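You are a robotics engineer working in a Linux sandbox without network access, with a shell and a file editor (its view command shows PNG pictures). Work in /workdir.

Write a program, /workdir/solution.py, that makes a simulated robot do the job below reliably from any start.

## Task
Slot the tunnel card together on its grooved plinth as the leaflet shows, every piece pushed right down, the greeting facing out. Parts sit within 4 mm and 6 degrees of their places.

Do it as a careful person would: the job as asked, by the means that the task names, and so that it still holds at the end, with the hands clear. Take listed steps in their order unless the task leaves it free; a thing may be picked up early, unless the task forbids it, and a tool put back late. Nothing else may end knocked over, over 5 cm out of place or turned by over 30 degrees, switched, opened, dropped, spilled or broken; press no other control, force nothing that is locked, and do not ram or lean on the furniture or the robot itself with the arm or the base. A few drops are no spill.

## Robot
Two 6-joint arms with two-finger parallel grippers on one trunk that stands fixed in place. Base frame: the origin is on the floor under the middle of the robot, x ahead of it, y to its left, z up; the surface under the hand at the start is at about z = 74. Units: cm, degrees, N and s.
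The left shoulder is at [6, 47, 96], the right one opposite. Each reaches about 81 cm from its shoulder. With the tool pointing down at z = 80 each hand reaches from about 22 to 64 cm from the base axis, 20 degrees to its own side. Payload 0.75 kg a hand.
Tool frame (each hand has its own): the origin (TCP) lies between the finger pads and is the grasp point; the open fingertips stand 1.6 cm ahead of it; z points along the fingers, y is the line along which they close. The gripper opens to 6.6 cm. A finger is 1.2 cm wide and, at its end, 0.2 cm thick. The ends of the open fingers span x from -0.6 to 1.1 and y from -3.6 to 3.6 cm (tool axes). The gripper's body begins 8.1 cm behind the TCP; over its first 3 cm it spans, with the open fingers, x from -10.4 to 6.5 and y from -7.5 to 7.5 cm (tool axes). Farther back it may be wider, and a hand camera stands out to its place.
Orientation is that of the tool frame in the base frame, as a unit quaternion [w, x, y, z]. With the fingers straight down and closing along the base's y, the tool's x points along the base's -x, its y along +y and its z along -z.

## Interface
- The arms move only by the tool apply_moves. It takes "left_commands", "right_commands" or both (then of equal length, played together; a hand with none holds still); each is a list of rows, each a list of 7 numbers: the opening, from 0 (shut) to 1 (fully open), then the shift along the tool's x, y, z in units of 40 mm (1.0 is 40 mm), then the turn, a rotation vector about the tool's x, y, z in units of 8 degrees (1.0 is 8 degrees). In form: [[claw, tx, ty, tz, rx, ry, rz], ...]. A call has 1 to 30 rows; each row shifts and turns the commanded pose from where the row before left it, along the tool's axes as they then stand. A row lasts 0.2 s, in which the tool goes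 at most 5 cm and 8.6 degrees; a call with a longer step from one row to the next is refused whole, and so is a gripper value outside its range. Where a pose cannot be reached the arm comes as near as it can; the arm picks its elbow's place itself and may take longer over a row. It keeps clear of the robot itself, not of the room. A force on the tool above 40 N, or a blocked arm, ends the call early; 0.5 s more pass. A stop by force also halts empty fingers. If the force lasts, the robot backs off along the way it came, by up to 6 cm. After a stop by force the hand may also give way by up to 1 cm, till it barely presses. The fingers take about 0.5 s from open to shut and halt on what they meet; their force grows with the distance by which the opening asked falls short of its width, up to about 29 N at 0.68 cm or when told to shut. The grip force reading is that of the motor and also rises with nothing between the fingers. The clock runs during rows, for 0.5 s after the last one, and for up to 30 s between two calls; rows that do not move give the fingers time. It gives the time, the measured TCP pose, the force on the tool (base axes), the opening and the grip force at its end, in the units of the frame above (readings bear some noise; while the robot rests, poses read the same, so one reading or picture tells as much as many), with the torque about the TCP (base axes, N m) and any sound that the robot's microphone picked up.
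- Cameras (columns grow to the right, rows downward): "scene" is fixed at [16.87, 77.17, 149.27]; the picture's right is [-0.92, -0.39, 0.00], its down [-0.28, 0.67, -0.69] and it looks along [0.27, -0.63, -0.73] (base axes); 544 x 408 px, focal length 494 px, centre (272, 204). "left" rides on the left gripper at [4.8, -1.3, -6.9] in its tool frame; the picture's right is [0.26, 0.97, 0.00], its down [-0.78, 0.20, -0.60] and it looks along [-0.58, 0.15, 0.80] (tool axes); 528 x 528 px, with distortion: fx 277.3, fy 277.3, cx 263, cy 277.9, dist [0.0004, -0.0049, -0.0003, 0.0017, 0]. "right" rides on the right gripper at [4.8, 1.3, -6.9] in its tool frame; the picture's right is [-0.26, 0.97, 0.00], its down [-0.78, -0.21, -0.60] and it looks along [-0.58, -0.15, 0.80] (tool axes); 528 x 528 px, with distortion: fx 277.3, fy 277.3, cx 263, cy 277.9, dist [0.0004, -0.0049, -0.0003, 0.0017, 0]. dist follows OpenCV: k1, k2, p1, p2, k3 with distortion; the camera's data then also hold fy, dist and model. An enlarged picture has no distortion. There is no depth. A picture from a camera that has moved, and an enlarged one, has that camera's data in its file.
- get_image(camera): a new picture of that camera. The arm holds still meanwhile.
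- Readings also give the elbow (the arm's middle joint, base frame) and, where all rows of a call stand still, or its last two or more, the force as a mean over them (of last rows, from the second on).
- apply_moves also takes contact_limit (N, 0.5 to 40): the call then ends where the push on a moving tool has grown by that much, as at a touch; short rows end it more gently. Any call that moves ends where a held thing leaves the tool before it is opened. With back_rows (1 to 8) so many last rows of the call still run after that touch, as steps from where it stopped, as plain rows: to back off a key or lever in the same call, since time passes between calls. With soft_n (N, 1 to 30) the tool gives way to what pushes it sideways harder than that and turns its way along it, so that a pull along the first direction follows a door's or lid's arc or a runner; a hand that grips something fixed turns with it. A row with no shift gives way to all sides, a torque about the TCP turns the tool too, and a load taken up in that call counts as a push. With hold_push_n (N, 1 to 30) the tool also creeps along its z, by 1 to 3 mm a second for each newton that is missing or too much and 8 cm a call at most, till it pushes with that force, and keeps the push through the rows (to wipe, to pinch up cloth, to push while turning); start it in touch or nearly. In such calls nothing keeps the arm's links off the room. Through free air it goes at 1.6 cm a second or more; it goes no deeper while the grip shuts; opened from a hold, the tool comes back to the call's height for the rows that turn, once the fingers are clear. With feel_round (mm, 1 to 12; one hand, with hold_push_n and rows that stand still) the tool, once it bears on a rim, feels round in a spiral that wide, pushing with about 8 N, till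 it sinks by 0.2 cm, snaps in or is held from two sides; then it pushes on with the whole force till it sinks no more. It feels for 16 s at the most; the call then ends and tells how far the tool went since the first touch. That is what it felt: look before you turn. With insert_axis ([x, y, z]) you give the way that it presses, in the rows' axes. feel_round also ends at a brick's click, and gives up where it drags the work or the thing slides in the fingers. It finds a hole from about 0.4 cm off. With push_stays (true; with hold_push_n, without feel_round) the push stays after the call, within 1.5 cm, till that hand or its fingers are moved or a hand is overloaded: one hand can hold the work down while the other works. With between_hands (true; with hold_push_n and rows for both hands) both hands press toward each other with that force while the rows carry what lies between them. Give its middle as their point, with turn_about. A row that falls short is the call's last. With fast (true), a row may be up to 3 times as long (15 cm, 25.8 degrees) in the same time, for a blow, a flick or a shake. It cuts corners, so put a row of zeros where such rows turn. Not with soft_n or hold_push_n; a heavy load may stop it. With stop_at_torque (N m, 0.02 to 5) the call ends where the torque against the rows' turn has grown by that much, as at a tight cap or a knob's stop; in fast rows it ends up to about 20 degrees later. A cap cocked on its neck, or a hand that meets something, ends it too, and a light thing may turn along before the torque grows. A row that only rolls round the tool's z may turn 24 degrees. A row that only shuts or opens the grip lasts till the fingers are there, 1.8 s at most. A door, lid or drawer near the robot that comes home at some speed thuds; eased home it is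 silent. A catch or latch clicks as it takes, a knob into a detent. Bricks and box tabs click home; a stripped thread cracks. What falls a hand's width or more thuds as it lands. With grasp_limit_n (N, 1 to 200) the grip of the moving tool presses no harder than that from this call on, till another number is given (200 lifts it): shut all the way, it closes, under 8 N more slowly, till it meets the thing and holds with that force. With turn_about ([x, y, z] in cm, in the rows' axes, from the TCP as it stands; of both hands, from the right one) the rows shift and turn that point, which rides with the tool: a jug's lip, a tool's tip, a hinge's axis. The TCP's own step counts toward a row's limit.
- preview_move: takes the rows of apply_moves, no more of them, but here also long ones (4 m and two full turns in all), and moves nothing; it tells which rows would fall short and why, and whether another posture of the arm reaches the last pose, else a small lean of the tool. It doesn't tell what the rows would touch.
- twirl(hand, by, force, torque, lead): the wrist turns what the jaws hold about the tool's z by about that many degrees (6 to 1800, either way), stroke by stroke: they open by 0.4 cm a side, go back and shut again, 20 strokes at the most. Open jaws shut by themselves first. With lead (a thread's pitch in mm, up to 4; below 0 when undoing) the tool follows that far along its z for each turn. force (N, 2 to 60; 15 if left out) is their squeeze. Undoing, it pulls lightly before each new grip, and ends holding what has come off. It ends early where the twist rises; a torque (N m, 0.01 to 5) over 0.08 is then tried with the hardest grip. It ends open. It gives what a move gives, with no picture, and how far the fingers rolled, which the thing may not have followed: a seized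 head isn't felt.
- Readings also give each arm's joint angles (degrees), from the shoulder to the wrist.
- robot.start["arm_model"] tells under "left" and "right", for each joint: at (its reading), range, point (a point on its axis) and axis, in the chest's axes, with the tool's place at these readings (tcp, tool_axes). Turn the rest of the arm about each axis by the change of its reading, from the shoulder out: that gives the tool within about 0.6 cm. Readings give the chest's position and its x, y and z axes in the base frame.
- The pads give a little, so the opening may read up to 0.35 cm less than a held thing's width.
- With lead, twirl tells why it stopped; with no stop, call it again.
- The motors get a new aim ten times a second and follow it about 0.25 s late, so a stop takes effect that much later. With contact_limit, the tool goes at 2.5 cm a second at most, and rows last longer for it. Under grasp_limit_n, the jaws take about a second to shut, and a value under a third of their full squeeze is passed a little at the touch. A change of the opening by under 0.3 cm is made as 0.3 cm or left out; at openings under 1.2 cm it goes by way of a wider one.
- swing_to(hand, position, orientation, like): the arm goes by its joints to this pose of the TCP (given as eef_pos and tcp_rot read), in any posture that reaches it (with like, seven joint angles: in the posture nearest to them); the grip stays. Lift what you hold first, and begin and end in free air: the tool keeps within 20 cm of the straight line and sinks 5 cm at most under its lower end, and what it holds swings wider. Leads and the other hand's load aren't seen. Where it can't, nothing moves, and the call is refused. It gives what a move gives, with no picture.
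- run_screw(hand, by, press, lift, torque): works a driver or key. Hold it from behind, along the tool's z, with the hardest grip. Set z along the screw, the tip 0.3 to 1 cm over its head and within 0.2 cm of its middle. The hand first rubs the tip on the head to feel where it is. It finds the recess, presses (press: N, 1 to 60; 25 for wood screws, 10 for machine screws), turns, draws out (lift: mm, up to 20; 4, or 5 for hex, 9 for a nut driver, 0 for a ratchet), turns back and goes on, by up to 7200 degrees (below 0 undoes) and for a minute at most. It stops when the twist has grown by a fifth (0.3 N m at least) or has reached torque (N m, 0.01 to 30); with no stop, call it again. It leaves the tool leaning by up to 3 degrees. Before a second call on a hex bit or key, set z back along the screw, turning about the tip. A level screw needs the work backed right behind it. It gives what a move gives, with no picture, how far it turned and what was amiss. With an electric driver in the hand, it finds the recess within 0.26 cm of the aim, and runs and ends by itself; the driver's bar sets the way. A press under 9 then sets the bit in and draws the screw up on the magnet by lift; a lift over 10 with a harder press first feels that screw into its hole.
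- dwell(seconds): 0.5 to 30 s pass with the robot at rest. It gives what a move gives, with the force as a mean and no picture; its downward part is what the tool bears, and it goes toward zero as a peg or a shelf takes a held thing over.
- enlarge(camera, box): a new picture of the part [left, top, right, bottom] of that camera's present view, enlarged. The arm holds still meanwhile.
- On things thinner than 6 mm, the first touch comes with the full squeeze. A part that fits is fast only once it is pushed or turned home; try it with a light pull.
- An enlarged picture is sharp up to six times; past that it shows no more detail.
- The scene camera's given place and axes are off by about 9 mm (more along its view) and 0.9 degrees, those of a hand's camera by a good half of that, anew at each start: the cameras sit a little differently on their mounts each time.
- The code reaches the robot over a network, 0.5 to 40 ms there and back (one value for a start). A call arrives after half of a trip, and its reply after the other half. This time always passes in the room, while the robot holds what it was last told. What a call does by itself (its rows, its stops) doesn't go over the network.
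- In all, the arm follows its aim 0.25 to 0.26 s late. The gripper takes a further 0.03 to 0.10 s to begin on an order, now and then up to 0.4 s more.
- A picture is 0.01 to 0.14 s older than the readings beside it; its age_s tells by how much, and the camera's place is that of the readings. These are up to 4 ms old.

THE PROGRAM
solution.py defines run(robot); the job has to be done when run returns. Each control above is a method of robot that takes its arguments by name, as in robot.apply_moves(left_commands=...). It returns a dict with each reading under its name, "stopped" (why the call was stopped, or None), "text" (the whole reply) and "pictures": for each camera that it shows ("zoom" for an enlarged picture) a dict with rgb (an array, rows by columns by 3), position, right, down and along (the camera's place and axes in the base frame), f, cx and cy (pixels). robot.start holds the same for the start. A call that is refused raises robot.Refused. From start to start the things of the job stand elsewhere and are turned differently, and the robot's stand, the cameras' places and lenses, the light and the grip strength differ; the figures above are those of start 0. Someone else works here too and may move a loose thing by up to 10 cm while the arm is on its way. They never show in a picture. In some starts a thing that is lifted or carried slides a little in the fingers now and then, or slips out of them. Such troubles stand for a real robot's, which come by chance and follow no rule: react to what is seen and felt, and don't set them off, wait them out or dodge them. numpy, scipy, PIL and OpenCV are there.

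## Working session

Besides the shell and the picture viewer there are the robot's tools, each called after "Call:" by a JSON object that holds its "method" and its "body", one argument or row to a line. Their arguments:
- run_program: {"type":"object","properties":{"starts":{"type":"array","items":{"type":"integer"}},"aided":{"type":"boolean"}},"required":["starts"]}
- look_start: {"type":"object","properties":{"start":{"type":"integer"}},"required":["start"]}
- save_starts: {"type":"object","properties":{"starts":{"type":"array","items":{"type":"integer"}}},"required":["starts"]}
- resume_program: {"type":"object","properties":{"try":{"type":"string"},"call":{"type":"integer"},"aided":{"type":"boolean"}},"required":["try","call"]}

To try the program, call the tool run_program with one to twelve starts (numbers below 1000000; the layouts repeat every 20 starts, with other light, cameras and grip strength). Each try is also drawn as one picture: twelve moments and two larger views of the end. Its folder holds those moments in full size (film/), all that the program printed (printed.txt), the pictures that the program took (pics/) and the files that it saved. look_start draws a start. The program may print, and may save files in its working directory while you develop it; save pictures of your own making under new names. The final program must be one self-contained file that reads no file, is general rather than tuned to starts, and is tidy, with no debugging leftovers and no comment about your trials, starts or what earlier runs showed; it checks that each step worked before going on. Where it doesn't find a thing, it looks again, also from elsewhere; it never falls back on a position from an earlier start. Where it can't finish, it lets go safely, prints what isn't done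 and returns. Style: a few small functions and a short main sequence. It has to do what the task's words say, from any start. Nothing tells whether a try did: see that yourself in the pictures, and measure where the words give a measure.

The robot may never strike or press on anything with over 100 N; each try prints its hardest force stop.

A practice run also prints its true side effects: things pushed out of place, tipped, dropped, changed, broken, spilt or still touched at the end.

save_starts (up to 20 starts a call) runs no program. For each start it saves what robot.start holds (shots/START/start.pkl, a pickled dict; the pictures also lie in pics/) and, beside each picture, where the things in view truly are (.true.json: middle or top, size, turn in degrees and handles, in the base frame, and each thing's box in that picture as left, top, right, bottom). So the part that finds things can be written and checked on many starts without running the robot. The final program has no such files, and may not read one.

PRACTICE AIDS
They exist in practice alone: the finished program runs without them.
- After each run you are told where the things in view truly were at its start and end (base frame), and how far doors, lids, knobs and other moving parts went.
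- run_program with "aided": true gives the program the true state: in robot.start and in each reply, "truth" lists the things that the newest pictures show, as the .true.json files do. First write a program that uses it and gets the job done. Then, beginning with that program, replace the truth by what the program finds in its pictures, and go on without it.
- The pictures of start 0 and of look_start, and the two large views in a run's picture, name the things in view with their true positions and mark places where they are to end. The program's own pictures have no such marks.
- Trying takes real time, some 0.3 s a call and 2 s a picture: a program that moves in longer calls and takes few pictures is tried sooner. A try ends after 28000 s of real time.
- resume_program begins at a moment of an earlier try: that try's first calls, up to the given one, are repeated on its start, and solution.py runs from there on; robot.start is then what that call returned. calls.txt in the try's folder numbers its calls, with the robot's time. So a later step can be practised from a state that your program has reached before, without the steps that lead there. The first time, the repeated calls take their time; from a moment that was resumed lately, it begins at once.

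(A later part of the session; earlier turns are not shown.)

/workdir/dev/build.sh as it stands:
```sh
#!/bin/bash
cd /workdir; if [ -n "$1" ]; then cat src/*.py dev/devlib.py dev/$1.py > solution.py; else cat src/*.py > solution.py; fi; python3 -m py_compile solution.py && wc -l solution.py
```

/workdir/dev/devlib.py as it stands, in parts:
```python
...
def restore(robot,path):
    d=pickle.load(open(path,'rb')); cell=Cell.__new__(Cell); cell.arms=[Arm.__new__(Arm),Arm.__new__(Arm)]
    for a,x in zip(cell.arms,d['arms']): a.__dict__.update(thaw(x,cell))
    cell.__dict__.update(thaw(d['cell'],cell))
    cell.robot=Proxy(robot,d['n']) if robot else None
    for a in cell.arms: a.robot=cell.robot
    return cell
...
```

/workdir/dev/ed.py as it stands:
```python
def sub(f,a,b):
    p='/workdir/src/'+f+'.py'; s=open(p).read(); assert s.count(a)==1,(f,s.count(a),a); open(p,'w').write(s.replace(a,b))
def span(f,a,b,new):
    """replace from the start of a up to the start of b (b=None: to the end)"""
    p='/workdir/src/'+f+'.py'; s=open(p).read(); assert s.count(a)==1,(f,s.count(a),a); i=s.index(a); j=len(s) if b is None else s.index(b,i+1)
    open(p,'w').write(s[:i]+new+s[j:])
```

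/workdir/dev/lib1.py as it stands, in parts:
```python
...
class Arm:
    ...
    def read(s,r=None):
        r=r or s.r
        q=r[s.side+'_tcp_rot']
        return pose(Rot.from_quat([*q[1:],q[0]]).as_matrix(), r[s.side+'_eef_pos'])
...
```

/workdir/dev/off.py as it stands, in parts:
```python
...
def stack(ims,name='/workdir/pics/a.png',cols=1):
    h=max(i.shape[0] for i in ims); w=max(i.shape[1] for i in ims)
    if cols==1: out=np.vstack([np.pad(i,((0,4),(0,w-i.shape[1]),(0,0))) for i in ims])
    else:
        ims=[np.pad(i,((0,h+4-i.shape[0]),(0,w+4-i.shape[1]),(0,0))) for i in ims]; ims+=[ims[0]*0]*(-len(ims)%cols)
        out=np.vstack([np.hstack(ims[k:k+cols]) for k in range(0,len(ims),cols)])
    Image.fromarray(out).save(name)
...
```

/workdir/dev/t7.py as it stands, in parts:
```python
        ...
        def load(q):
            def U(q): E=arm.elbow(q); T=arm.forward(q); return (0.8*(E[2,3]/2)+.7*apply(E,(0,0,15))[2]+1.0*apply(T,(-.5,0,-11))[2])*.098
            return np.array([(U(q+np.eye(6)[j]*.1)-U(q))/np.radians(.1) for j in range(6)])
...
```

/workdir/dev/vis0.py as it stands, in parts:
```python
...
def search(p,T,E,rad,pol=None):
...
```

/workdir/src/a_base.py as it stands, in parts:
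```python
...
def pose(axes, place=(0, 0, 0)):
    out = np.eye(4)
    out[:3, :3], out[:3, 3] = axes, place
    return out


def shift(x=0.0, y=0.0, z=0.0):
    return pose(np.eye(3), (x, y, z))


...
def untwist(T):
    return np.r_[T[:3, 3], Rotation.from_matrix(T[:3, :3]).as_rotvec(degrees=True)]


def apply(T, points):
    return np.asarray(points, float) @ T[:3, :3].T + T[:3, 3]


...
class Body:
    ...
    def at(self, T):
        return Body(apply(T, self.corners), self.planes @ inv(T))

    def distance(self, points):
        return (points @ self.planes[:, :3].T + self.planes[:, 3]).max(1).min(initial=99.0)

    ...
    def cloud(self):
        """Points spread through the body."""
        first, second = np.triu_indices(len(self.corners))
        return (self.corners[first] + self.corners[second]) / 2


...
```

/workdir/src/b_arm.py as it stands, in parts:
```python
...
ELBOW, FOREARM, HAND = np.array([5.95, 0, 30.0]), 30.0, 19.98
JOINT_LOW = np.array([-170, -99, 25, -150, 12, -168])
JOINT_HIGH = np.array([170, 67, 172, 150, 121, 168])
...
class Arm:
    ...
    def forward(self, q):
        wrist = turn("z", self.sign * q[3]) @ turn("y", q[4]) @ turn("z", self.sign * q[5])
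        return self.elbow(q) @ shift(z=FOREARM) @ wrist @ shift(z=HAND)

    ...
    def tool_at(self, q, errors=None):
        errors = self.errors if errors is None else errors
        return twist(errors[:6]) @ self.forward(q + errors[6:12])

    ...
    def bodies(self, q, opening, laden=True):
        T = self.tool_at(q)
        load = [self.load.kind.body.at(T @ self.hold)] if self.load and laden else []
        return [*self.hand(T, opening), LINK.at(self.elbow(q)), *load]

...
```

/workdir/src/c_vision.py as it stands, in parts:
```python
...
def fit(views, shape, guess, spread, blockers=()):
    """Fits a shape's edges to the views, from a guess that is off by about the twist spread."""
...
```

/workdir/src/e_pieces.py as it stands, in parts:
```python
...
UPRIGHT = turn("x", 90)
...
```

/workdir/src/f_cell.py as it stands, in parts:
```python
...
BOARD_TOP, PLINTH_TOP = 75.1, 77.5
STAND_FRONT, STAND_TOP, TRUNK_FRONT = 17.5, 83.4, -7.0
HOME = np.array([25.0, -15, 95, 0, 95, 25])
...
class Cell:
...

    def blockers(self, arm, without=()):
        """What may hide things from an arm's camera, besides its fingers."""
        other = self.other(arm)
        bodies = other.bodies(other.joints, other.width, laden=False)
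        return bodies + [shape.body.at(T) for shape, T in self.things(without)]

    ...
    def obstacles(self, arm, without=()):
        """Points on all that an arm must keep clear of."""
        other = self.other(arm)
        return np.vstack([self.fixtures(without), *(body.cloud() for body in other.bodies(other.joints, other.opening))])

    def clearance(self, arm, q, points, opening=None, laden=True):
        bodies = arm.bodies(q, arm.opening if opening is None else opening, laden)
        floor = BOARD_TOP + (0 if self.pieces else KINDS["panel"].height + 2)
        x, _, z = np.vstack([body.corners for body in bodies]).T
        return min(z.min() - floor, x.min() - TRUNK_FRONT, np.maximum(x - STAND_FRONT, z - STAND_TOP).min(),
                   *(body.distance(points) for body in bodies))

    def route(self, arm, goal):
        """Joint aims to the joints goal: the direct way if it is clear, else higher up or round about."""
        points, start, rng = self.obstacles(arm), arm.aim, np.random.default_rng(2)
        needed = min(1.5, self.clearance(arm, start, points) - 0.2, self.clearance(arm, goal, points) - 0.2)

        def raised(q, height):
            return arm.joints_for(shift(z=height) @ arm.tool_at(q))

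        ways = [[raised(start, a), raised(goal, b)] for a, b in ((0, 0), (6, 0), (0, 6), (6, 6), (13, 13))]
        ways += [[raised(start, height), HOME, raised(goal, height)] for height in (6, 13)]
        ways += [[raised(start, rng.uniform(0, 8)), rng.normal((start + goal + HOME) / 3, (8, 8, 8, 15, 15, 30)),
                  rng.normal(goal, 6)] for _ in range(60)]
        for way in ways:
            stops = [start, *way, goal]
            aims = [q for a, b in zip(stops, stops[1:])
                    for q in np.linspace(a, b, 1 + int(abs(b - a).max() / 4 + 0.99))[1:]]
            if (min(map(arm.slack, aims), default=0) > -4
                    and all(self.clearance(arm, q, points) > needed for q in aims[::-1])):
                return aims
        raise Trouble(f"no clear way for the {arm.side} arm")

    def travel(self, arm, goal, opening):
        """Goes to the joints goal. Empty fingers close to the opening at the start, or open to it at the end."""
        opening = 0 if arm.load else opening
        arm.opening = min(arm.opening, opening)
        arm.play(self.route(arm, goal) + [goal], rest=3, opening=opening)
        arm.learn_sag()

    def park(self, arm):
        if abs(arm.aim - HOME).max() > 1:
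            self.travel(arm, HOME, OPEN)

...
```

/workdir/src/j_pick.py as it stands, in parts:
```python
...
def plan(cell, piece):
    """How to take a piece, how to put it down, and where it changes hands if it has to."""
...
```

```bash
cd /workdir && cat > dev/x9.py <<'E'
def preview(robot,arm,q):
    rows=[]; last=arm.forward(arm.command)
    for a in np.linspace(arm.command,q,25)[1:]:
        F=arm.forward(a); w=untwist(inv(last)@F); last=F; rows.append([0.9,*(w[:3]/4).tolist(),*(w[3:]/8).tolist()])
    try: return robot.preview_move(**{arm.side+'_commands':rows})['text']
    except robot.Refused as e: return 'REF '+str(e)
def run(robot):
    cell=restore(robot,'/workdir/runs/030_start41/ck_green.pkl'); rng=np.random.default_rng(0); out=[]
    cell.park(cell.arms[0]); cell.park(cell.arms[1]); L,R=cell.arms
    for a in cell.arms: a.errors[:]=0
    while len(out)<700:
        q=rng.uniform((20,-30,80,-130,12,-168),(100,55,165,130,121,168)); T=L.tool_at(q)
        x,y,z=np.vstack([b.corners for b in L.bodies(q,6)]).T
        if T[2,2]>-0.2 or T[0,3]<10 or not -1<np.maximum(x-STAND_FRONT,z-STAND_TOP).min()<7 or z.min()<77 or T[1,3]>32: continue
        out.append((L.command,q,R.joints,preview(robot,L,q)))
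    pickle.dump(out,open('stand.pkl','wb')); out=[]
    for k in range(10):
        while True:
            q=rng.uniform((40,-10,40,-90,12,-168),(85,50,130,90,121,168)); T=R.tool_at(q)
            if T[2,2]<-0.3 and 22<T[0,3]<48 and -5<T[1,3]<25 and cell.clearance(R,q,cell.obstacles(R))>3: break
        cell.travel(R,q,6); pts=np.vstack([b.cloud() for b in R.bodies(R.joints,6)]); n=len(out)
        while len(out)<n+90:
            q=rng.uniform((20,-30,40,-130,12,-168),(100,55,150,130,121,168)); T=L.tool_at(q)
            if T[2,2]<-0.2 and 0<cell.clearance(L,q,pts)<7 and cell.clearance(L,q,pts+99)>7: out.append((L.command,q,R.joints,preview(robot,L,q)))
    pickle.dump(out,open('arms.pkl','wb'))
E
dev/build.sh x9
```

```text
1504 solution.py
```

Call:
{"method": "resume_program", "body": {
  "try": "030_start41",
  "call": 204
}}

```text
start 41: the program ran to its end; ended at 658 s after 1619 calls; force stops 0; side effects: none; picture: runs/034_start41/film.png
truly, at the start (base frame, cm): grooved plinth middle [37.3, 6.7, 76.3], turned 90.0 degrees; yellow back panel middle [50.9, 40.5, 80.7], turned -91.0 degrees; purple frame middle [39.6, -22.8, 80.7], turned -91.0 degrees; green frame middle [31.6, 41.0, 80.7], turned -91.0 degrees; pink frame middle [49.1, -23.0, 80.7], turned -91.0 degrees; white frame middle [41.1, 40.8, 80.7], turned -91.0 degrees; slotted strip middle [45.5, 25.7, 76.8], turned -91.0 degrees; slotted strip middle [36.0, 25.9, 76.8], turned -91.0 degrees; orange card butterfly middle [30.5, -19.8, 78.1], turned -91.0 degrees; blue card butterfly middle [30.7, -7.8, 78.1], turned -91.0 degrees; greeting plaque middle [42.7, -7.9, 76.9], turned -91.0 degrees; grey project board middle [40.1, 9.0, 75.1], turned -91.0 degrees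; tunnel card leaflet middle [70.9, 7.5, 87.3], turned -87.0 degrees
truly, at the end (base frame, cm): grooved plinth middle [32.9, 6.0, 76.3], turned -95.0 degrees; yellow back panel middle [38.7, 5.5, 81.9], turned -95.0 degrees; purple frame middle [36.7, 5.7, 81.9], turned -95.0 degrees; green frame middle [31.5, 41.0, 80.7], turned -91.0 degrees; pink frame middle [48.8, -23.1, 80.7], turned -91.0 degrees; white frame middle [41.0, 40.7, 80.7], turned -91.0 degrees; slotted strip middle [45.4, 25.6, 76.8], turned -91.0 degrees; slotted strip middle [36.0, 25.9, 76.8], turned -91.0 degrees; orange card butterfly middle [30.2, -19.8, 78.1], turned -91.0 degrees; blue card butterfly middle [30.5, -7.8, 78.1], turned -91.0 degrees; greeting plaque middle [42.6, -7.9, 76.9], turned -91.0 degrees; grey project board middle [40.0, 8.9, 75.1], turned -91.0 degrees
```

```bash
cd /workdir && cat > dev/t19.py <<'E'
exec(open('/workdir/dev/off.py').read())
import re
cell=restore(None,'runs/030_start41/ck_green.pkl'); L,R=cell.arms
for a in cell.arms: a.errors[:]=0
def parse(f):
    ok=[];bad=[]
    for q0,q,qr,t in pickle.load(open(f,'rb')):
        if 'every row' in t: ok.append((q,qr)); continue
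        m=re.search(r'\(row (\d+): ([^;]*); short by ([\d.]+)',t)
        if not m: continue
        bad.append((q0+(q-q0)*int(m.group(1))/24,qr,m.group(2),float(m.group(3))))
    return ok,bad
if __name__=='__main__':
    ok,bad=parse('runs/034_start41/stand.pkl'); print(len(ok),len(bad),{b[2] for b in bad})
    def st(q):
        bs=L.bodies(q,6); d=[np.maximum(b.corners[:,0]-STAND_FRONT,b.corners[:,2]-STAND_TOP) for b in bs]; k=int(np.argmin([x.min() for x in d])); return d[k].min(),k,bs[k].corners[d[k].argmin()]
    B=sorted([(*st(q),s,L.forward(q)) for q,_,w,s in bad if 'body' in w],key=lambda r:-r[0])
    for d,k,p,s,T in B[:22]: print(round(d,1),k,p.round(),s,'tcp',T[:3,3].round(),'wr',apply(T,(0,0,-HAND)).round())
    print(np.histogram([b[0] for b in B],np.arange(-2,9))[0],np.histogram([st(q)[0] for q,_ in ok],np.arange(-2,9))[0])
    ok,bad=parse('runs/034_start41/arms.pkl'); print(len(ok),len(bad),{b[2] for b in bad})
    def dense(b):
        i,j=np.triu_indices(len(b.corners)); return np.vstack([b.corners[i]*(1-t)+b.corners[j]*t for t in (0.25,0.5,0.75)])
    def dd(q,qr):
        A=L.bodies(q,6); Bs=R.bodies(qr,6); D=np.array([[min(a.distance(dense(b)),b.distance(dense(a))) for b in Bs] for a in A]); return D.min(),np.unravel_index(D.argmin(),D.shape)
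    B=sorted([(*dd(q,qr),s) for q,qr,w,s in bad if 'other' in w],key=lambda r:-r[0])
    print([(round(float(d),1),int(i),int(j),s) for d,(i,j),s in B[:25]])
    print(np.histogram([b[0] for b in B],np.arange(-2,9))[0],np.histogram([dd(*x)[0] for x in ok],np.arange(-2,9))[0])
E
python3 dev/t19.py | sed 's/\. / /g; s/\.\]/]/g; s/  */ /g'
```

```text
655 45 {"the arm would meet the robot's body"}
1.4 0 [15 28 85] 0.5 tcp [21 27 83] wr [ 14 22 101]
1.0 1 [14 27 84] 1.0 tcp [20 24 83] wr [ 9 20 99]
0.9 1 [16 33 84] 0.9 tcp [15 32 88] wr [ 21 41 104]
0.7 1 [15 30 84] 0.8 tcp [22 30 82] wr [ 16 28 101]
0.5 0 [18 28 81] 1.2 tcp [20 28 84] wr [ 12 23 101]
0.5 0 [18 31 81] 0.9 tcp [20 30 84] wr [ 16 36 103]
0.5 1 [18 24 80] 0.7 tcp [20 26 81] wr [ 22 28 101]
0.3 1 [13 26 84] 0.8 tcp [20 25 86] wr [ 5 28 99]
0.0 0 [18 31 81] 1.0 tcp [20 30 83] wr [ 18 32 103]
-0.1 0 [15 30 83] 0.6 tcp [17 28 85] wr [ 8 21 102]
-0.1 1 [12 20 83] 0.9 tcp [18 19 86] wr [ 2 19 97]
-0.2 0 [12 21 83] 0.5 tcp [12 21 87] wr [29 23 98]
-0.2 3 [ 9 31 83] 0.6 tcp [23 28 87] wr [ 6 31 98]
-0.3 0 [15 20 83] 0.3 tcp [17 18 86] wr [ 14 25 104]
-0.3 0 [16 15 83] 0.4 tcp [15 13 86] wr [ 15 20 104]
-0.3 1 [17 31 83] 0.3 tcp [23 30 79] wr [22 31 99]
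-0.4 1 [17 10 82] 1.0 tcp [18 13 82] wr [ 13 20 100]
-0.4 1 [17 32 82] 0.8 tcp [18 29 82] wr [ 18 23 101]
-0.4 0 [16 15 83] 0.8 tcp [21 8 82] wr [10 13 98]
-0.4 1 [17 26 83] 0.7 tcp [16 26 87] wr [16 10 99]
-0.4 3 [17 25 83] 0.5 tcp [33 28 83] wr [19 25 97]
-0.5 1 [12 30 83] 0.9 tcp [12 31 86] wr [ 9 15 98]
[ 0 36 7 2 0 0 0 0 0 0] [ 0 18 81 79 78 100 82 112 105 0]
850 50 {'the arm would meet the other arm'}
[(-0.3, 2, 6, 0.9), (-0.4, 0, 2, 0.4), (-0.8, 1, 6, 1.9), (-0.9, 0, 6, 1.6), (-1.0, 2, 6, 0.4), (-1.0, 0, 6, 3.0), (-1.1, 1, 4, 2.0), (-1.1, 4, 1, 0.8), (-1.1, 0, 4, 0.4), (-1.1, 0, 6, 2.5), (-1.2, 2, 6, 0.6), (-1.2, 4, 2, 0.9), (-1.2, 2, 1, 2.0), (-1.3, 1, 4, 1.9), (-1.3, 1, 4, 0.6), (-1.3, 4, 1, 1.0), (-1.3, 1, 4, 1.8), (-1.4, 3, 6, 0.6), (-1.4, 0, 6, 2.3), (-1.4, 3, 4, 0.3), (-1.5, 1, 4, 1.0), (-1.5, 1, 6, 2.2), (-1.5, 1, 6, 2.2), (-1.7, 4, 0, 1.5), (-1.7, 6, 0, 1.0)]
[26 5 0 0 0 0 0 0 0 0] [ 7 23 74 114 122 142 140 125 103 0]
```

```bash
cd /workdir && python3 - <<'E'
exec(open('/workdir/dev/ed.py').read())
span('a_base','        first, second = np.triu','def block','''        a, b = self.corners[np.array(np.triu_indices(len(self.corners)))]
        long = norm(a - b, axis=1) > 12
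        return np.vstack([(a + b) / 2, (3 * a + b)[long] / 4, (a + 3 * b)[long] / 4])


''')
sub('b_arm','[-170, -99, 25,','[-170, -40, 25,')
sub('f_cell','STAND_FRONT, STAND_TOP, TRUNK_FRONT = 17.5, 83.4, -7.0','STAND_FRONT, STAND_TOP, TRUNK_FRONT, SHOULDER_RADIUS = 18.2, 84.2, -7.0, 10.0')
span('f_cell','        x, _, z = np.vstack','    def route','''        corners = np.vstack([body.corners for body in bodies])
        x, _, z = corners.T
        from_shoulder = norm(np.clip(corners - arm.shoulder, (-99, -99, 0), 99), axis=1)
        return min(z.min() - floor, x.min() - TRUNK_FRONT, np.maximum(x - STAND_FRONT, z - STAND_TOP).min(),
                   from_shoulder.min() - SHOULDER_RADIUS, *(body.distance(points) for body in bodies))

''')
E
python3 - <<'E'
import re
for s in (47,40):
    last={}
    for l in open(f'/workdir/runs/030_start{s}/truth.txt'):
        n=l.split()[0]; row=''
        for t in l[len(n):].split(';'):
            m=re.match(r'\s*(.{6}) \[(.*?)\] (\S+) (\S+)',t)
            if m and m.group(1) in('grey p','groove'):
                v=(m.group(2).rsplit(',',1)[0],m.group(3))
                if last.get(m.group(1))!=v and int(n)>(60 if s==47 else 135): row+=f' {m.group(1)[:4]} {v[0]} {v[1]}'
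                last[m.group(1)]=v
        if row: print(n+':'+row,end=' |')
    print('\n')
E
grep -n "^[lr] \[\|==\|CHECK" runs/030_start47/log.txt | head -24
```

```text
77: groo 35.9, 19.0 -167.0 |83: groo 36.7, 14.3 -143.0 |89: groo 34.2, 18.2 -117.0 |95: groo 37.2, 14.9 -95.0 grey 41.9, 19.1 -90.0 |103: groo 35.0, 15.6 -91.0 |136: groo 35.0, 15.6 -90.0 |185: groo 35.0, 15.8 -90.0 |207: groo 34.9, 15.8 -90.0 |236: groo 34.9, 15.9 -90.0 |

138: groo 35.0, 9.8 -91.0 |170: groo 35.0, 9.9 -91.0 |174: groo 35.0, 10.0 -91.0 |195: groo 34.9, 10.0 -91.0 grey 40.8, 13.2 -90.0 |210: groo 34.9, 9.9 -91.0 |214: groo 34.8, 9.8 -91.0 |219: groo 34.9, 10.1 -90.0 |255: groo 34.9, 10.3 -90.0 |259: groo 34.9, 10.4 -90.0 |264: groo 34.9, 10.4 -91.0 |280: groo 34.8, 10.3 -91.0 grey 40.7, 13.1 -90.0 |334: groo 34.7, 10.1 -91.0 |354: groo 34.6, 10.1 -91.0 grey 40.6, 13.2 -90.0 |375: groo 34.5, 10.5 -92.0 |379: groo 34.5, 10.7 -92.0 |512: groo 34.5, 10.8 -92.0 |517: groo 34.6, 10.8 -92.0 |543: groo 34.5, 10.7 -92.0 |547: groo 34.4, 10.5 -92.0 |658: groo 34.3, 10.3 -91.0 |662: groo 34.2, 10.1 -91.0 |667: groo 34.2, 10.1 -90.0 |

7:l [  0.32  -5.12 -76.54] [-0.68  0.54 -0.24]
8:l [  5.06  -4.32 -52.13] [-0.45 -0.54  1.05]
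9:l [  1.19  -6.86 -26.12] [0.48 0.73 2.64]
10:l [ 4.42 -3.77 -3.95] [ 0.43 -1.58 -1.19]
11:l [ 3.84 -6.02 -0.07] [0.47 0.77 0.26]
12:CHECKPOINT yello 103
14:== yellow back panel left left 0.04 -1 0 103
22:CHECKPOINT purpl 141
24:== purple frame right right 0.27 1 0 141
30:== purple frame left left 0.27 -1 0 152
39:CHECKPOINT green 194
41:== green frame left left 0.27 -1 0 194
51:CHECKPOINT pink 245
53:== pink frame right right 0.27 1 0 245
59:== pink frame right right 0.27 1 0 257
65:== pink frame right right 0.27 1 0 267
71:== pink frame right right 0.27 1 0 277
77:== pink frame right right 0.27 1 0 287
```

```bash
cd /workdir && sed -n '/CHECKPOINT greet/,$p' runs/030_start40/log.txt | sed 's/  */ /g; s/\[ /[/g' | cut -c1-330; sed -n '/CHECKPOINT right/,/CHECKPOINT orang/p' runs/030_start44/log.txt | sed 's/  */ /g; s/\[ /[/g' | cut -c1-230
```

```text
CHECKPOINT greet 552

== greeting plaque right right 1.37 1 0.6 552
greeting plaque 0.77 0.99
closed [-0.11 -0.13 0.01] 0.11
P 0.66 [-0.03 -0. -0.05] P 0.66 [0. -0. 0.] C [0.75 0.76 0.76] [-0.17 -0.04 0.01 -0.69 0.33 -0.01] at [-0.8 2.74 -0.31 -0.47 0.43 -5.05]
[-0.12 -0.11]sweep 0.05 -0.04 -0.11 0.16
P 0.66 [-0.01 0. -0. ] C [0.77 0.75 0.75] [0.01 -0.01 0.01 -0.41 0.36 1.39] at [-0.13 2.36 0.11 1.45 0.36 -3.6 ]
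[0.09 -0.1 ][0.04 0.11][0.04 0.13][-0. 0.11][-0.09 0.04][-0.16 0.1 ][-0.24 0.12][-0.45 0.07][-0.49 0.03]sweep -0.79 -0.04 0.03 -0.1
P 0.75 [0.03 -0.04 -0.01] C [0.72 0.73 0.73] [0.04 -0.02 -0.01 0.07 -0.32 1.09] at [-0.15 2.14 0.27 -2.09 -0.43 -3.69]
[-0.16 -0.05][-0.13 -0.07][0.11 -0.02][0.11 -0.02][0.28 -0.03][0.3 -0.03][0.45 -0.04][0.61 -0.04][0.82 -0.03]sweep -0.79 -0.04 -0.03 -0.04
P 0.66 [-0. 0. -0.01] C [0.73 0.74 0.74] [-0. -0.02 -0.01 -0.06 -0.08 0.2 ] at [-0.19 2.04 0.38 1.55 0.13 -4.24]
Trying again: the greeting plaque does not find its groove.

== greeting plaque right right 0.93 1 0.6 620
P 0.82 [0.04 -0.03 -0.1 ] P 0.76 [-0. 0.03 0.06] C [0.77 0.78 0.78] [0.01 0.04 0.01 -0.1 0.01 -0.01] at [-0.39 2.85 -0.02 0.06 0.1 -4.78]
[-0.07 -0.08][-0.11 -0.1 ][0.01 -0.1 ][0.11 -0.09][0.22 -0.1 ][0.32 -0.12]sweep -0.55 -0.04 -0.12 -0.01
P 0.68 [-0.01 -0. -0.01] C [0.67 0.67 0.69] [-0. -0. 0.01 0.11 0.33 1.42] at [-0.32 2.47 0.14 1.99 0.35 -3.46]
[0.05 -0.03][-0.03 0. ][-0.09 -0.02][-0.23 -0.02][-0.21 -0.08][-0.22 -0.12]sweep -0.55 -0.03 -0.12 -0.79
P 0.61 [0.18 -0.06 0.71] C [0.72 0.72 0.71] [0.01 0. -0.01 0.16 0.13 0.23] at [-0. 0.76 -0.03 0.24 -0.51 -4.83]
P 0.52 [0.18 -0.08 0.58] C [0.79 0.77 0.78] [0.03 0. 0. -0.27 -0.25 0.2 ] at [0.03 0.86 0.01 -0.38 -0.61 0.18]
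P 0.5 [0.08 -0.05 0.36] inspect 0.98 [0. 0.13 0.03 0. 0.19 0.05]
REPORT yel 0.00 pur 0.00 gre 0.00 pin 0.00 whi 0.00 lef 0.06 rig 0.06 ora 0.00 blu 0.10 gre 0.10
CHECKPOINT right 335

== right strip left left 0.74 0 0 335
right strip 0.67 0.91
closed [-0.13 -0.01 0.08] 0.12
P 0.75 [0.07 0.04 -0.13] P 0.84 [-0.06 -0.04 0.16] C [0.74 0.74 0.74] [0.03 0.08 0. 0.05 -0.03 0.3 ] at [0.36 3.44 -0.26 0.43 0.24 0.88]
1.5 [0.14 1.64 -0.05] 1.5
1.08 [0.1 1.02 -0.03] 2.0
0.65 [0.03 0.21 -0.06] -1.7
0.23 [0.16 0.02 -0.02] 5.8
-0.2 [0.34 0.02 -0.01] 9.4
P 0.78 [-0.03 0.01 -0.01] C [0.75 0.76 0.75] [-0.03 0.03 0. -0.06 0.06 -0.31] at [0.02 0.35 0.13 -0.24 0.16 0. ]
Trying again: the right strip does not go down.

== right strip left left 0.56 0 0 374
P 0.9 [-0.02 -0. -0.03] P 0.84 [-0.01 -0. 0.02] C [0.73 0.73 0.73] [-0.04 -0. 0. -0.02 0.08 0.06] at [0.17 2.91 -0.2 0.12 0.34 0.06]
1.5 [0.2 1.8 -0.1] 3.3
1.5 [-0.14 2.09 0.25] 2.4
1.5 [-0.13 1.37 0.13] 1.1
1.08 [-0.18 1.32 0.12] -3.1
0.65 [-0.18 0.79 0.06] -0.5
0.23 [-0.03 0.66 0.21] 2.7
0.23 [-0.1 0.47 0.13] 0.9
-0.2 [0.07 0.09 0.19] 6.3
P 0.77 [0.02 0.02 -0. ] C [0.72 0.72 0.72] [0.12 -0.04 -0.01 0.02 -0.05 0.2 ] at [0.05 0.28 0.18 -0.24 0.06 0.27]
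Trying again: the right strip does not go down.

== right strip left left 0.61 0 0 403
P 0.9 [-0.02 -0.01 -0.03] P 0.78 [-0. -0.01 -0.02] C [0.7 0.7 0.7] [-0.11 0.05 0.01 0.01 0.04 0.04] at [0.16 3.52 -0.11 -0.05 0.51 0.35]
1.5 [0.1 1.77 -0.07] 2.2
1.5 [-0.13 1.84 0.11] 1.6
1.5 [-0.03 1.39 0.1 ] 1.2
1.08 [-0.07 1.06 0.08] 1.2
0.65 [-0.05 0.69 0.07] 0.6
0.23 [-0.04 0.08 0.01] 2.3
-0.2 [0. 0.08 0.08] 2.4
P 0.77 [0.02 -0.01 -0.01] C [0.72 0.72 0.71] [0.06 0. 0. 0.04 -0.16 -0.1 ] at [0.06 0.06 0.1 -0.07 -0.03 0.34]
P 0.77 [-0. -0. 0.] inspect 0.63 [0.08 -0.04 0.03 0.08 -0.04 0.05]
CHECKPOINT orang 427
```

```bash
cd /workdir && python3 - <<'E'
import re,glob
for f in sorted(glob.glob('runs/030*/log.txt')):
    out=''
    for l in open(f):
        if l.startswith('=='): w=l.split(); out+=f' | {w[1][:4]}'
        m=re.search(r'sweep (\S+) (\S+) (\S+) (\S+)',l)
        if m:
            out+=' '+('ok' if float(m.group(4))<-0.12 else 'FAIL')+m.group(4)[:4]
    print(f[14:16],out)
E
for s in 44 45; do sed -n '/CHECKPOINT greet/,$p' runs/030_start$s/log.txt | grep "sweep\|==" | sed 's/  */ /g; s/\[ /[/g' | cut -c1-230; done; grep -h sweep runs/030_start47/log.txt runs/030_start45/log.txt | sed 's/  */ /g; s/\[ /[/g' | head -12
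```

```text
40  | yell ok-0.5 | purp ok-0.3 | gree ok-0.4 | pink FAIL0.02 FAIL0.03 ok-0.5 | whit ok-0.5 | left | righ | oran ok-0.2 | blue ok-0.1 | gree FAIL0.16 FAIL-0.1 FAIL-0.0 | gree FAIL-0.0 ok-0.7
41  | yell ok-0.6 | purp ok-0.4 | gree | gree | gree | gree | gree
42  | yell ok-0.5 | purp ok-0.2 | gree | gree | gree | gree | gree
43  | yell FAIL-0.0 ok-0.4 | purp ok-0.6 | gree FAIL-0.0 FAIL-0.0 ok-0.5 | pink ok-0.4 | whit ok-0.5 | left | righ | oran
44  | yell ok-0.4 | purp ok-0.5 | gree ok-0.4 | pink ok-0.5 | whit ok-0.5 | left | righ | righ | righ | oran FAIL-0.0 ok-0.2 | blue ok-0.2 | gree ok-0.4
45  | yell ok-0.6 | purp ok-0.5 | gree ok-0.5 | pink ok-0.6 | whit ok-0.5 | left | righ | oran ok-0.1 | blue | blue ok-0.2 | gree ok-0.2
46  | yell ok-0.5 | purp ok-0.5 | gree | gree | gree | gree | gree
47  | yell ok-0.4 | purp | purp ok-0.4 | gree FAIL-0.0 ok-0.4 | pink | pink | pink | pink | pink
== greeting plaque right right 0.61 1 0 531
[-0.16 0.01][-0.08 0.01][-0.07 -0.02][-0.03 -0.01][0.06 -0.21]sweep -0.43 0.01 -0.21 -0.43
== greeting plaque right right 0.61 1 0 503
[-0.21 0.04][-0.2 0.01][-0.18 0.01][-0.15 0.01][-0.11 -0. ][0.19 -0.04]sweep -0.55 0.04 -0.04 -0.27
[-0.24 -0.02][-0.15 -0.04][-0.08 -0.07][0.03 -0.04][0.19 -0.1 ]sweep -0.43 -0.02 -0.1 -0.44
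[0.12 -0.44]sweep 0.05 -0.04 -0.44 -0.47
[-0.26 -0.09][-0.23 -0.09][-0.19 -0.11]sweep -0.19 -0.04 -0.11 -0.09
[0.03 -0.06][-0.12 -0.08][-0.14 -0.08][-0.22 -0.07][-0.2 -0.13]sweep -0.43 -0.04 -0.13 -0.47
[-0.2 -0.02][-0.16 -0.02][-0.07 -0.02][-0. -0.03][0.12 -0.12]sweep -0.43 -0.02 -0.12 -0.6
[-0.17 -0. ][-0.2 0.01][-0.13 0.01][-0.08 -0. ][0.12 0.03][0.13 -0.01][0.21 -0.02][0.37 -0.14]sweep -0.79 -0.0 -0.14 -0.55
[-0.15 -0.02][-0.2 -0.02][-0.12 -0.03][-0.08 -0.04][0.01 -0.04][0.14 -0.19]sweep -0.55 -0.02 -0.19 -0.51
[-0.2 0.03][-0.21 0.03][-0.15 0.01][-0.04 0.02][0.05 0.02][0.11 0.01][0.2 -0.01][0.29 -0.01][0.41 -0.11]sweep -0.79 0.03 -0.11 -0.63
[-0.3 0.01][-0.31 0.01][-0.22 0.03][-0.15 -0. ][-0.01 0.01][0.14 -0.04][0.15 -0.08]sweep -0.67 0.01 -0.08 -0.57
[-0.01 -0.2 ]sweep 0.05 -0.04 -0.2 -0.19
[-0.08 -0.04][-0.11 -0.05][-0.06 -0.05][0.11 -0.13]sweep -0.31 -0.04 -0.13 -0.27
[-0.21 0.04][-0.2 0.01][-0.18 0.01][-0.15 0.01][-0.11 -0. ][0.19 -0.04]sweep -0.55 0.04 -0.04 -0.27
```

```bash
cd /workdir && cat > dev/t20.py <<'E'
exec(open('/workdir/dev/off.py').read())
ims=[]
for R,nm in (('runs/030_start45','blue'),('runs/030_start40','orang')):
    cell=restore(None,R+f'/ck_{nm}.pkl'); piece=[p for p in cell.pieces if p.state!='seated'][0]; k0=pickle.load(open(R+f'/ck_{nm}.pkl','rb'))['n']
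    k=next(k for k in range(k0+1,k0+30) if os.path.exists(R+f'/v{k}.pkl')); view=load(R+f'/v{k}.pkl')
    holder = fit([view], piece.kind.holder, piece.holder, (0.3, 0.3, 0.05, 0.3, 0.3, 0.6))
    f = fit([view], piece.kind, holder.pose @ UPRIGHT, (0.25, 0.05, 0.08, 2.5, 0.5, 0.2),[piece.kind.holder.body.at(holder.pose)])
    print(holder.share,f.share,untwist(inv(holder.pose@UPRIGHT)@f.pose))
    T=f.pose@shift(y=3.6,z=0.1); S=100; im=np.nan_to_num(view.plan(T,(3.2,3),S))[::-1].astype('uint8').copy()
    for p in piece.kind.rim: cv2.circle(im,(int((p[0]+3.2)*S),int((6.6-p[1])*S)),2,(255,0,0),-1)
    ims.append(im)
stack(ims,cols=2)
E
python3 dev/t20.py
```

```text
0.7926829268292683 0.45930232558139533 [ 0.03  0.01  0.04 -0.22  0.59  0.04]
0.7682926829268293 0.5116279069767442 [-0.    0.04 -0.03  0.53 -0.03  0.03]
```

View /workdir/pics/a.png

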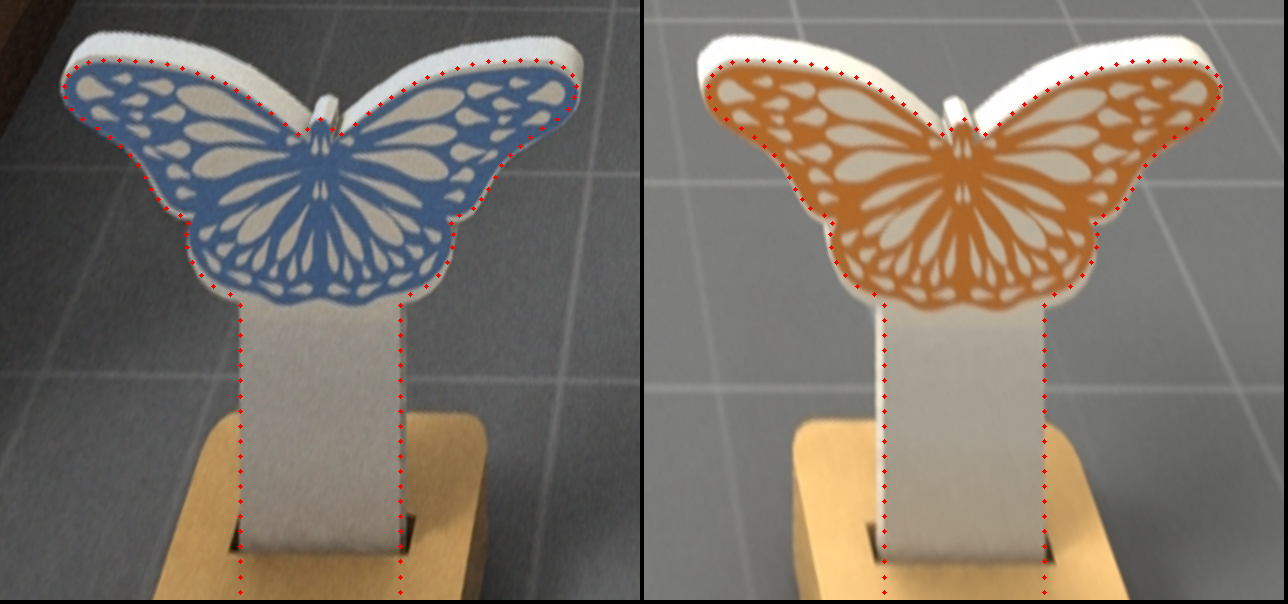

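```bash
cd /workdir; wc -l src/*.py; cat src/a_base.py src/b_arm.py
```

```text
  102 src/a_base.py
  183 src/b_arm.py
  166 src/c_vision.py
   58 src/d_plinth.py
   93 src/e_pieces.py
  123 src/f_cell.py
  101 src/g_calibrate.py
   76 src/h_survey.py
  126 src/i_push.py
  154 src/j_pick.py
  207 src/k_insert.py
   40 src/z_main.py
 1429 total
"""Slots the tunnel card together on its plinth, in the leaflet's order.

Units are cm and degrees; poses are 4 x 4 matrices.
"""
import itertools
from dataclasses import dataclass

import cv2
import numpy as np
from numpy.linalg import inv, norm
from scipy.linalg import eigh
from scipy.optimize import least_squares, linear_sum_assignment
from scipy.spatial import ConvexHull
from scipy.spatial.transform import Rotation


class Trouble(Exception):
    """A step that could not be done."""


# ---------------------------------------------------------------- poses

def pose(axes, place=(0, 0, 0)):
    out = np.eye(4)
    out[:3, :3], out[:3, 3] = axes, place
    return out


def shift(x=0.0, y=0.0, z=0.0):
    return pose(np.eye(3), (x, y, z))


def turn(axis, degrees):
    i, j = {"x": (1, 2), "y": (2, 0), "z": (0, 1)}[axis]
    c, s = np.cos(np.radians(degrees)), np.sin(np.radians(degrees))
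    out = np.eye(4)
    out[i, i], out[i, j], out[j, i], out[j, j] = c, -s, s, c
    return out


def twist(v):
    """The pose of a shift v[:3] and a rotation vector v[3:]."""
    return pose(Rotation.from_rotvec(v[3:6], degrees=True).as_matrix(), v[:3])


def untwist(T):
    return np.r_[T[:3, 3], Rotation.from_matrix(T[:3, :3]).as_rotvec(degrees=True)]


def apply(T, points):
    return np.asarray(points, float) @ T[:3, :3].T + T[:3, 3]


def heading(T):
    return np.degrees(np.arctan2(T[1, 0], T[0, 0]))


def level(T, height):
    """T laid flat at a height."""
    return shift(T[0, 3], T[1, 3], height) @ turn("z", heading(T))


def wrap(degrees):
    return (degrees + 180) % 360 - 180


def between(start, end, step, swing=7.0):
    """Poses along the straight way from start to end, without the start."""
    way = untwist(inv(start) @ end)
    count = max(1, int(np.ceil(max(norm(way[:3]) / step, norm(way[3:]) / swing))))
    return [start @ twist(way * k / count) for k in range(1, count + 1)]


class Body:
    """A convex body: its corners and the planes that bound it."""

    def __init__(self, corners, planes=None):
        self.corners = np.array(corners, float)
        if planes is None:
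            planes = np.unique(ConvexHull(self.corners).equations.round(6), axis=0)
        self.planes = planes

    def at(self, T):
        return Body(apply(T, self.corners), self.planes @ inv(T))

    def distance(self, points):
        return (points @ self.planes[:, :3].T + self.planes[:, 3]).max(1).min(initial=99.0)

    def hides(self, eye, points):
        slope = (points - eye) @ self.planes[:, :3].T + 1e-12
        cut = -(self.planes[:, :3] @ eye + self.planes[:, 3]) / slope
        return np.where(slope < 0, cut, 0).max(1) < np.where(slope > 0, cut, 1).min(1).clip(max=1)

    def cloud(self):
        """Points spread through the body."""
        a, b = self.corners[np.array(np.triu_indices(len(self.corners)))]
        long = norm(a - b, axis=1) > 12
        return np.vstack([(a + b) / 2, (3 * a + b)[long] / 4, (a + 3 * b)[long] / 4])


def block(low, high):
    return Body([(x, y, z) for x in (low[0], high[0]) for y in (low[1], high[1]) for z in (low[2], high[2])])


# ---------------------------------------------------------------- the arms

ELBOW, FOREARM, HAND = np.array([5.95, 0, 30.0]), 30.0, 19.98
JOINT_LOW = np.array([-170, -40, 25, -150, 12, -168])
JOINT_HIGH = np.array([170, 67, 172, 150, 121, 168])
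CAMERA_TWIST = {"left": (4.763, -1.269, -6.9, -31.16, -23.98, 72.4),
                "right": (4.763, 1.269, -6.9, -25.69, -33.35, 100.77)}
FRICTION = np.array([0.18, 1.0, 0.4, 0.25, 0.27, 0.18])
FULL_OPENING, TIP = 6.6, 1.6
DOWN = turn("y", 180)

FINGER = Body([(x, y, z) for z, half, ys in ((TIP, 0.65, (0, 0.2)), (-3.7, 2.3, (0.2, 2.5)),
                                             (-5.4, 2.9, (0.3, 2.8)), (-7.3, 2.3, (0.3, 2.8)))
               for x in (-half, half) for y in ys])
RAIL = Body([(x, y, z) for x, z in ((-1.8, -7.3), (1.8, -7.3), (2.1, -9.9), (-3, -9.9)) for y in (-7.5, 7.5)])
HOUSING = Body([(x, y, z) for x, z in ((-2.5, -8.6), (-10.4, -9.5), (-11.3, -11.8), (-7.2, -13.7), (-2.5, -13.2))
                for y in (-2.3, 2.3)])
CAMERA_CASE = block((2.0, -1.2, -9.4), (6.4, 1.2, -7.0))
WRIST = block((-3.7, -3.5, -23.0), (3.0, 3.5, -9.9))
LINK = block((-3.5, -3.5, -3.0), (3.5, 3.5, FOREARM))


class Arm:
    """One arm. Its poses are true ones: the readings put right by self.errors, which holds
    the twist of its stand, the offsets of its six joints and the twist of its camera."""

    def __init__(self, robot, side):
        self.robot, self.side, self.sign = robot, side, 1 if side == "right" else -1
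        model = robot.start["arm_model"][side]
        self.shoulder = np.add(model["point"][1], np.round(robot.start["chest position"], 1))
        self.lens = robot.start["pictures"][side]
        self.mount = twist(np.array(CAMERA_TWIST[side]))
        self.errors = np.zeros(18)
        self.take(robot.start)
        self.aim = self.command = self.joints
        self.opening, self.sag, self.sense = self.width, np.zeros(6), np.zeros(6)
        self.load = self.hold = None

    def elbow(self, q):
        return shift(*self.shoulder) @ turn("z", self.sign * q[0]) @ turn("y", q[1]) @ shift(*ELBOW) @ turn("y", q[2])

    def forward(self, q):
        wrist = turn("z", self.sign * q[3]) @ turn("y", q[4]) @ turn("z", self.sign * q[5])
        return self.elbow(q) @ shift(z=FOREARM) @ wrist @ shift(z=HAND)

    def inverse(self, T):
        w = apply(T, (0, 0, -HAND)) - self.shoulder
        upper, crank = norm(ELBOW), np.degrees(np.arctan2(ELBOW[0], ELBOW[2]))
        bend = np.arccos(np.clip((w @ w - upper ** 2 - FOREARM ** 2) / (2 * upper * FOREARM), -1, 1))
        swing = np.degrees(np.arctan2(w[1], w[0]))
        lean = np.degrees(np.arctan2(norm(w[:2]), w[2])
                          - np.arctan2(FOREARM * np.sin(bend), upper + FOREARM * np.cos(bend)))
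        W = (turn("z", swing) @ turn("y", lean + np.degrees(bend))).T @ T
        roll, pitch, spin = np.degrees([np.arctan2(W[1, 2], W[0, 2]), np.arccos(np.clip(W[2, 2], -1, 1)),
                                        np.arctan2(W[2, 1], -W[2, 0])])
        return np.array([self.sign * swing, lean - crank, np.degrees(bend) + crank,
                         self.sign * roll, pitch, self.sign * spin])

    def tool_at(self, q, errors=None):
        errors = self.errors if errors is None else errors
        return twist(errors[:6]) @ self.forward(q + errors[6:12])

    def camera_at(self, q, errors=None):
        errors = self.errors if errors is None else errors
        return self.tool_at(q, errors) @ self.mount @ twist(errors[12:])

    def joints_for(self, T):
        return self.inverse(inv(twist(self.errors[:6])) @ T) - self.errors[6:12]

    def slack(self, q):
        """How many degrees these joints are from the nearest limit."""
        return min((q - JOINT_LOW).min(), (JOINT_HIGH - q).min())

    @property
    def tool(self):
        return self.tool_at(self.joints)

    @property
    def gripping(self):
        return self.opening == 0 and self.width > 0.05

    @staticmethod
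    def fingers(T, opening):
        return [FINGER.at(T @ np.diag([1, side, 1, 1]) @ shift(y=max(opening, 0) / 2)) for side in (1, -1)]

    def hand(self, T, opening):
        return [*self.fingers(T, opening), RAIL.at(T), HOUSING.at(T), WRIST.at(T),
                CAMERA_CASE.at(T @ shift(y=1.4 * self.sign))]

    def bodies(self, q, opening, laden=True):
        T = self.tool_at(q)
        load = [self.load.kind.body.at(T @ self.hold)] if self.load and laden else []
        return [*self.hand(T, opening), LINK.at(self.elbow(q)), *load]

    def take(self, reply):
        """Keeps a reply's readings."""
        w, x, y, z = reply[self.side + "_tcp_rot"]
        self.joints = self.inverse(pose(Rotation.from_quat((x, y, z, w)).as_matrix(), reply[self.side + "_eef_pos"]))
        self.width = reply[self.side + "_width"]
        self.force = np.array(reply[self.side + "_wrist_force"])
        self.reply = reply

    def play(self, aims, rest=0, opening=None):
        """Runs through joint aims, one a row, with a lead for the joints' sag and friction.
        Then it rests for some rows, in which the fingers go to the opening; the last of them takes
        the lead for friction off, under which the joints would creep on."""
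        rows, last = [], self.forward(self.command)
        for index, aim in enumerate(aims + aims[-1:] * rest):
            if index >= len(aims) and opening is not None:
                self.opening = opening
            self.sense = np.clip(self.sense + (aim - self.aim) / 0.06, -1, 1)
            if rest and index == len(aims) + rest - 1:
                self.sense = np.zeros(6)
            self.aim, self.command = aim, aim + self.sag + FRICTION * self.sense
            for T in between(last, self.forward(self.command), 4.8, 8.4):
                way, last = untwist(inv(last) @ T), T
                rows.append([min(1.0, self.opening / FULL_OPENING), *(way[:3] / 4).tolist(), *(way[3:] / 8).tolist()])
        for first in range(0, len(rows), 30):
            reply = self.robot.apply_moves(**{self.side + "_commands": rows[first:first + 30]})
            self.take(reply)
            if reply["stopped"] or f"{self.side} hand out" in reply["text"]:
                print([l for l in reply["text"].split("\n") if "hand out" in l or "stop" in l], first, len(rows), aims[0], aims[-1], self.command, self.joints)
                self.anchor()
                raise Trouble(f"the {self.side} arm was held up: {reply['stopped'] or 'out of reach'}")

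    def anchor(self):
        """Makes the present pose the commanded one."""
        self.aim = self.command = self.joints
        self.sense = np.zeros(6)
        try:
            self.take(self.robot.swing_to(hand=self.side, position=self.reply[self.side + "_eef_pos"],
                                          orientation=self.reply[self.side + "_tcp_rot"],
                                          like=self.reply[self.side + "_joint angles"]))
        except self.robot.Refused:
            pass

    def learn_sag(self, share=0.4):
        self.sag = self.sag + share * np.clip(self.aim - self.joints, -1, 1)

    def move(self, *poses, step=1.5, rest=0):
        self.play(self.line(*poses, step=step), rest)

    def settle(self, T, onward, point=(0, 0, TIP), tolerance=0.1):
        """Brings a point of the tool to where T has it, ready to go on toward the pose onward."""
        q = self.joints_for(T)
        run_up = np.sign(self.joints_for(onward) - q) * (0.3, 0.3, 0.35, 0.5, 0.5, 0.5)
        for _ in range(5):
            self.play([q - run_up * k for k in (1, 1, 0.67, 0.33, 0)])
            if norm(apply(self.tool, point) - apply(T, point)) < tolerance:
                break
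            self.learn_sag(0.7)

    def line(self, *poses, step):
        """Joint aims through poses on straight lines, by step cm a row."""
        aims, last = [], self.tool_at(self.aim)
        for goal in poses:
            aims += [self.joints_for(T) for T in between(last, goal, step)]
            last = goal
        if min(map(self.slack, aims)) < -4:
            raise Trouble(f"the {self.side} arm does not reach {last[:3, 3].round(1)}")
        return aims

    def grip(self, opening):
        self.opening = opening
        self.play([self.aim], rest=1)

    def look(self, points=None, margin=1.0):
        """An enlarged picture that holds these points, as far as the camera sees them."""
        size, f = self.lens["rgb"].shape[0], self.lens["f"]
        box = [0, 0, size, size]
        if points is not None:
            seen = apply(inv(self.camera_at(self.joints)), points)
            depth = np.maximum(seen[:, 2:], 2.0)
            pixels = np.clip(f * seen[:, :2] / depth + (self.lens["cx"], self.lens["cy"]), 0, size)
            half = int(np.clip(np.ptp(pixels, axis=0).max() / 2 + margin * f / np.median(depth), size / 12, size / 2))
            middle = np.clip((pixels.min(0) + pixels.max(0)) / 2, half, size - half).astype(int)
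            box = np.r_[middle - half, middle + half].tolist()
        picture = self.robot.enlarge(camera=self.side, box=box)["pictures"]["zoom"]
        axes = Rotation.from_matrix(np.c_[picture["right"], picture["down"], picture["along"]]).as_matrix()
        self.joints = self.inverse(pose(axes, picture["position"]) @ inv(self.mount))
        return View(picture, self.camera_at(self.joints), self.joints, self.fingers(self.tool, self.width))
```

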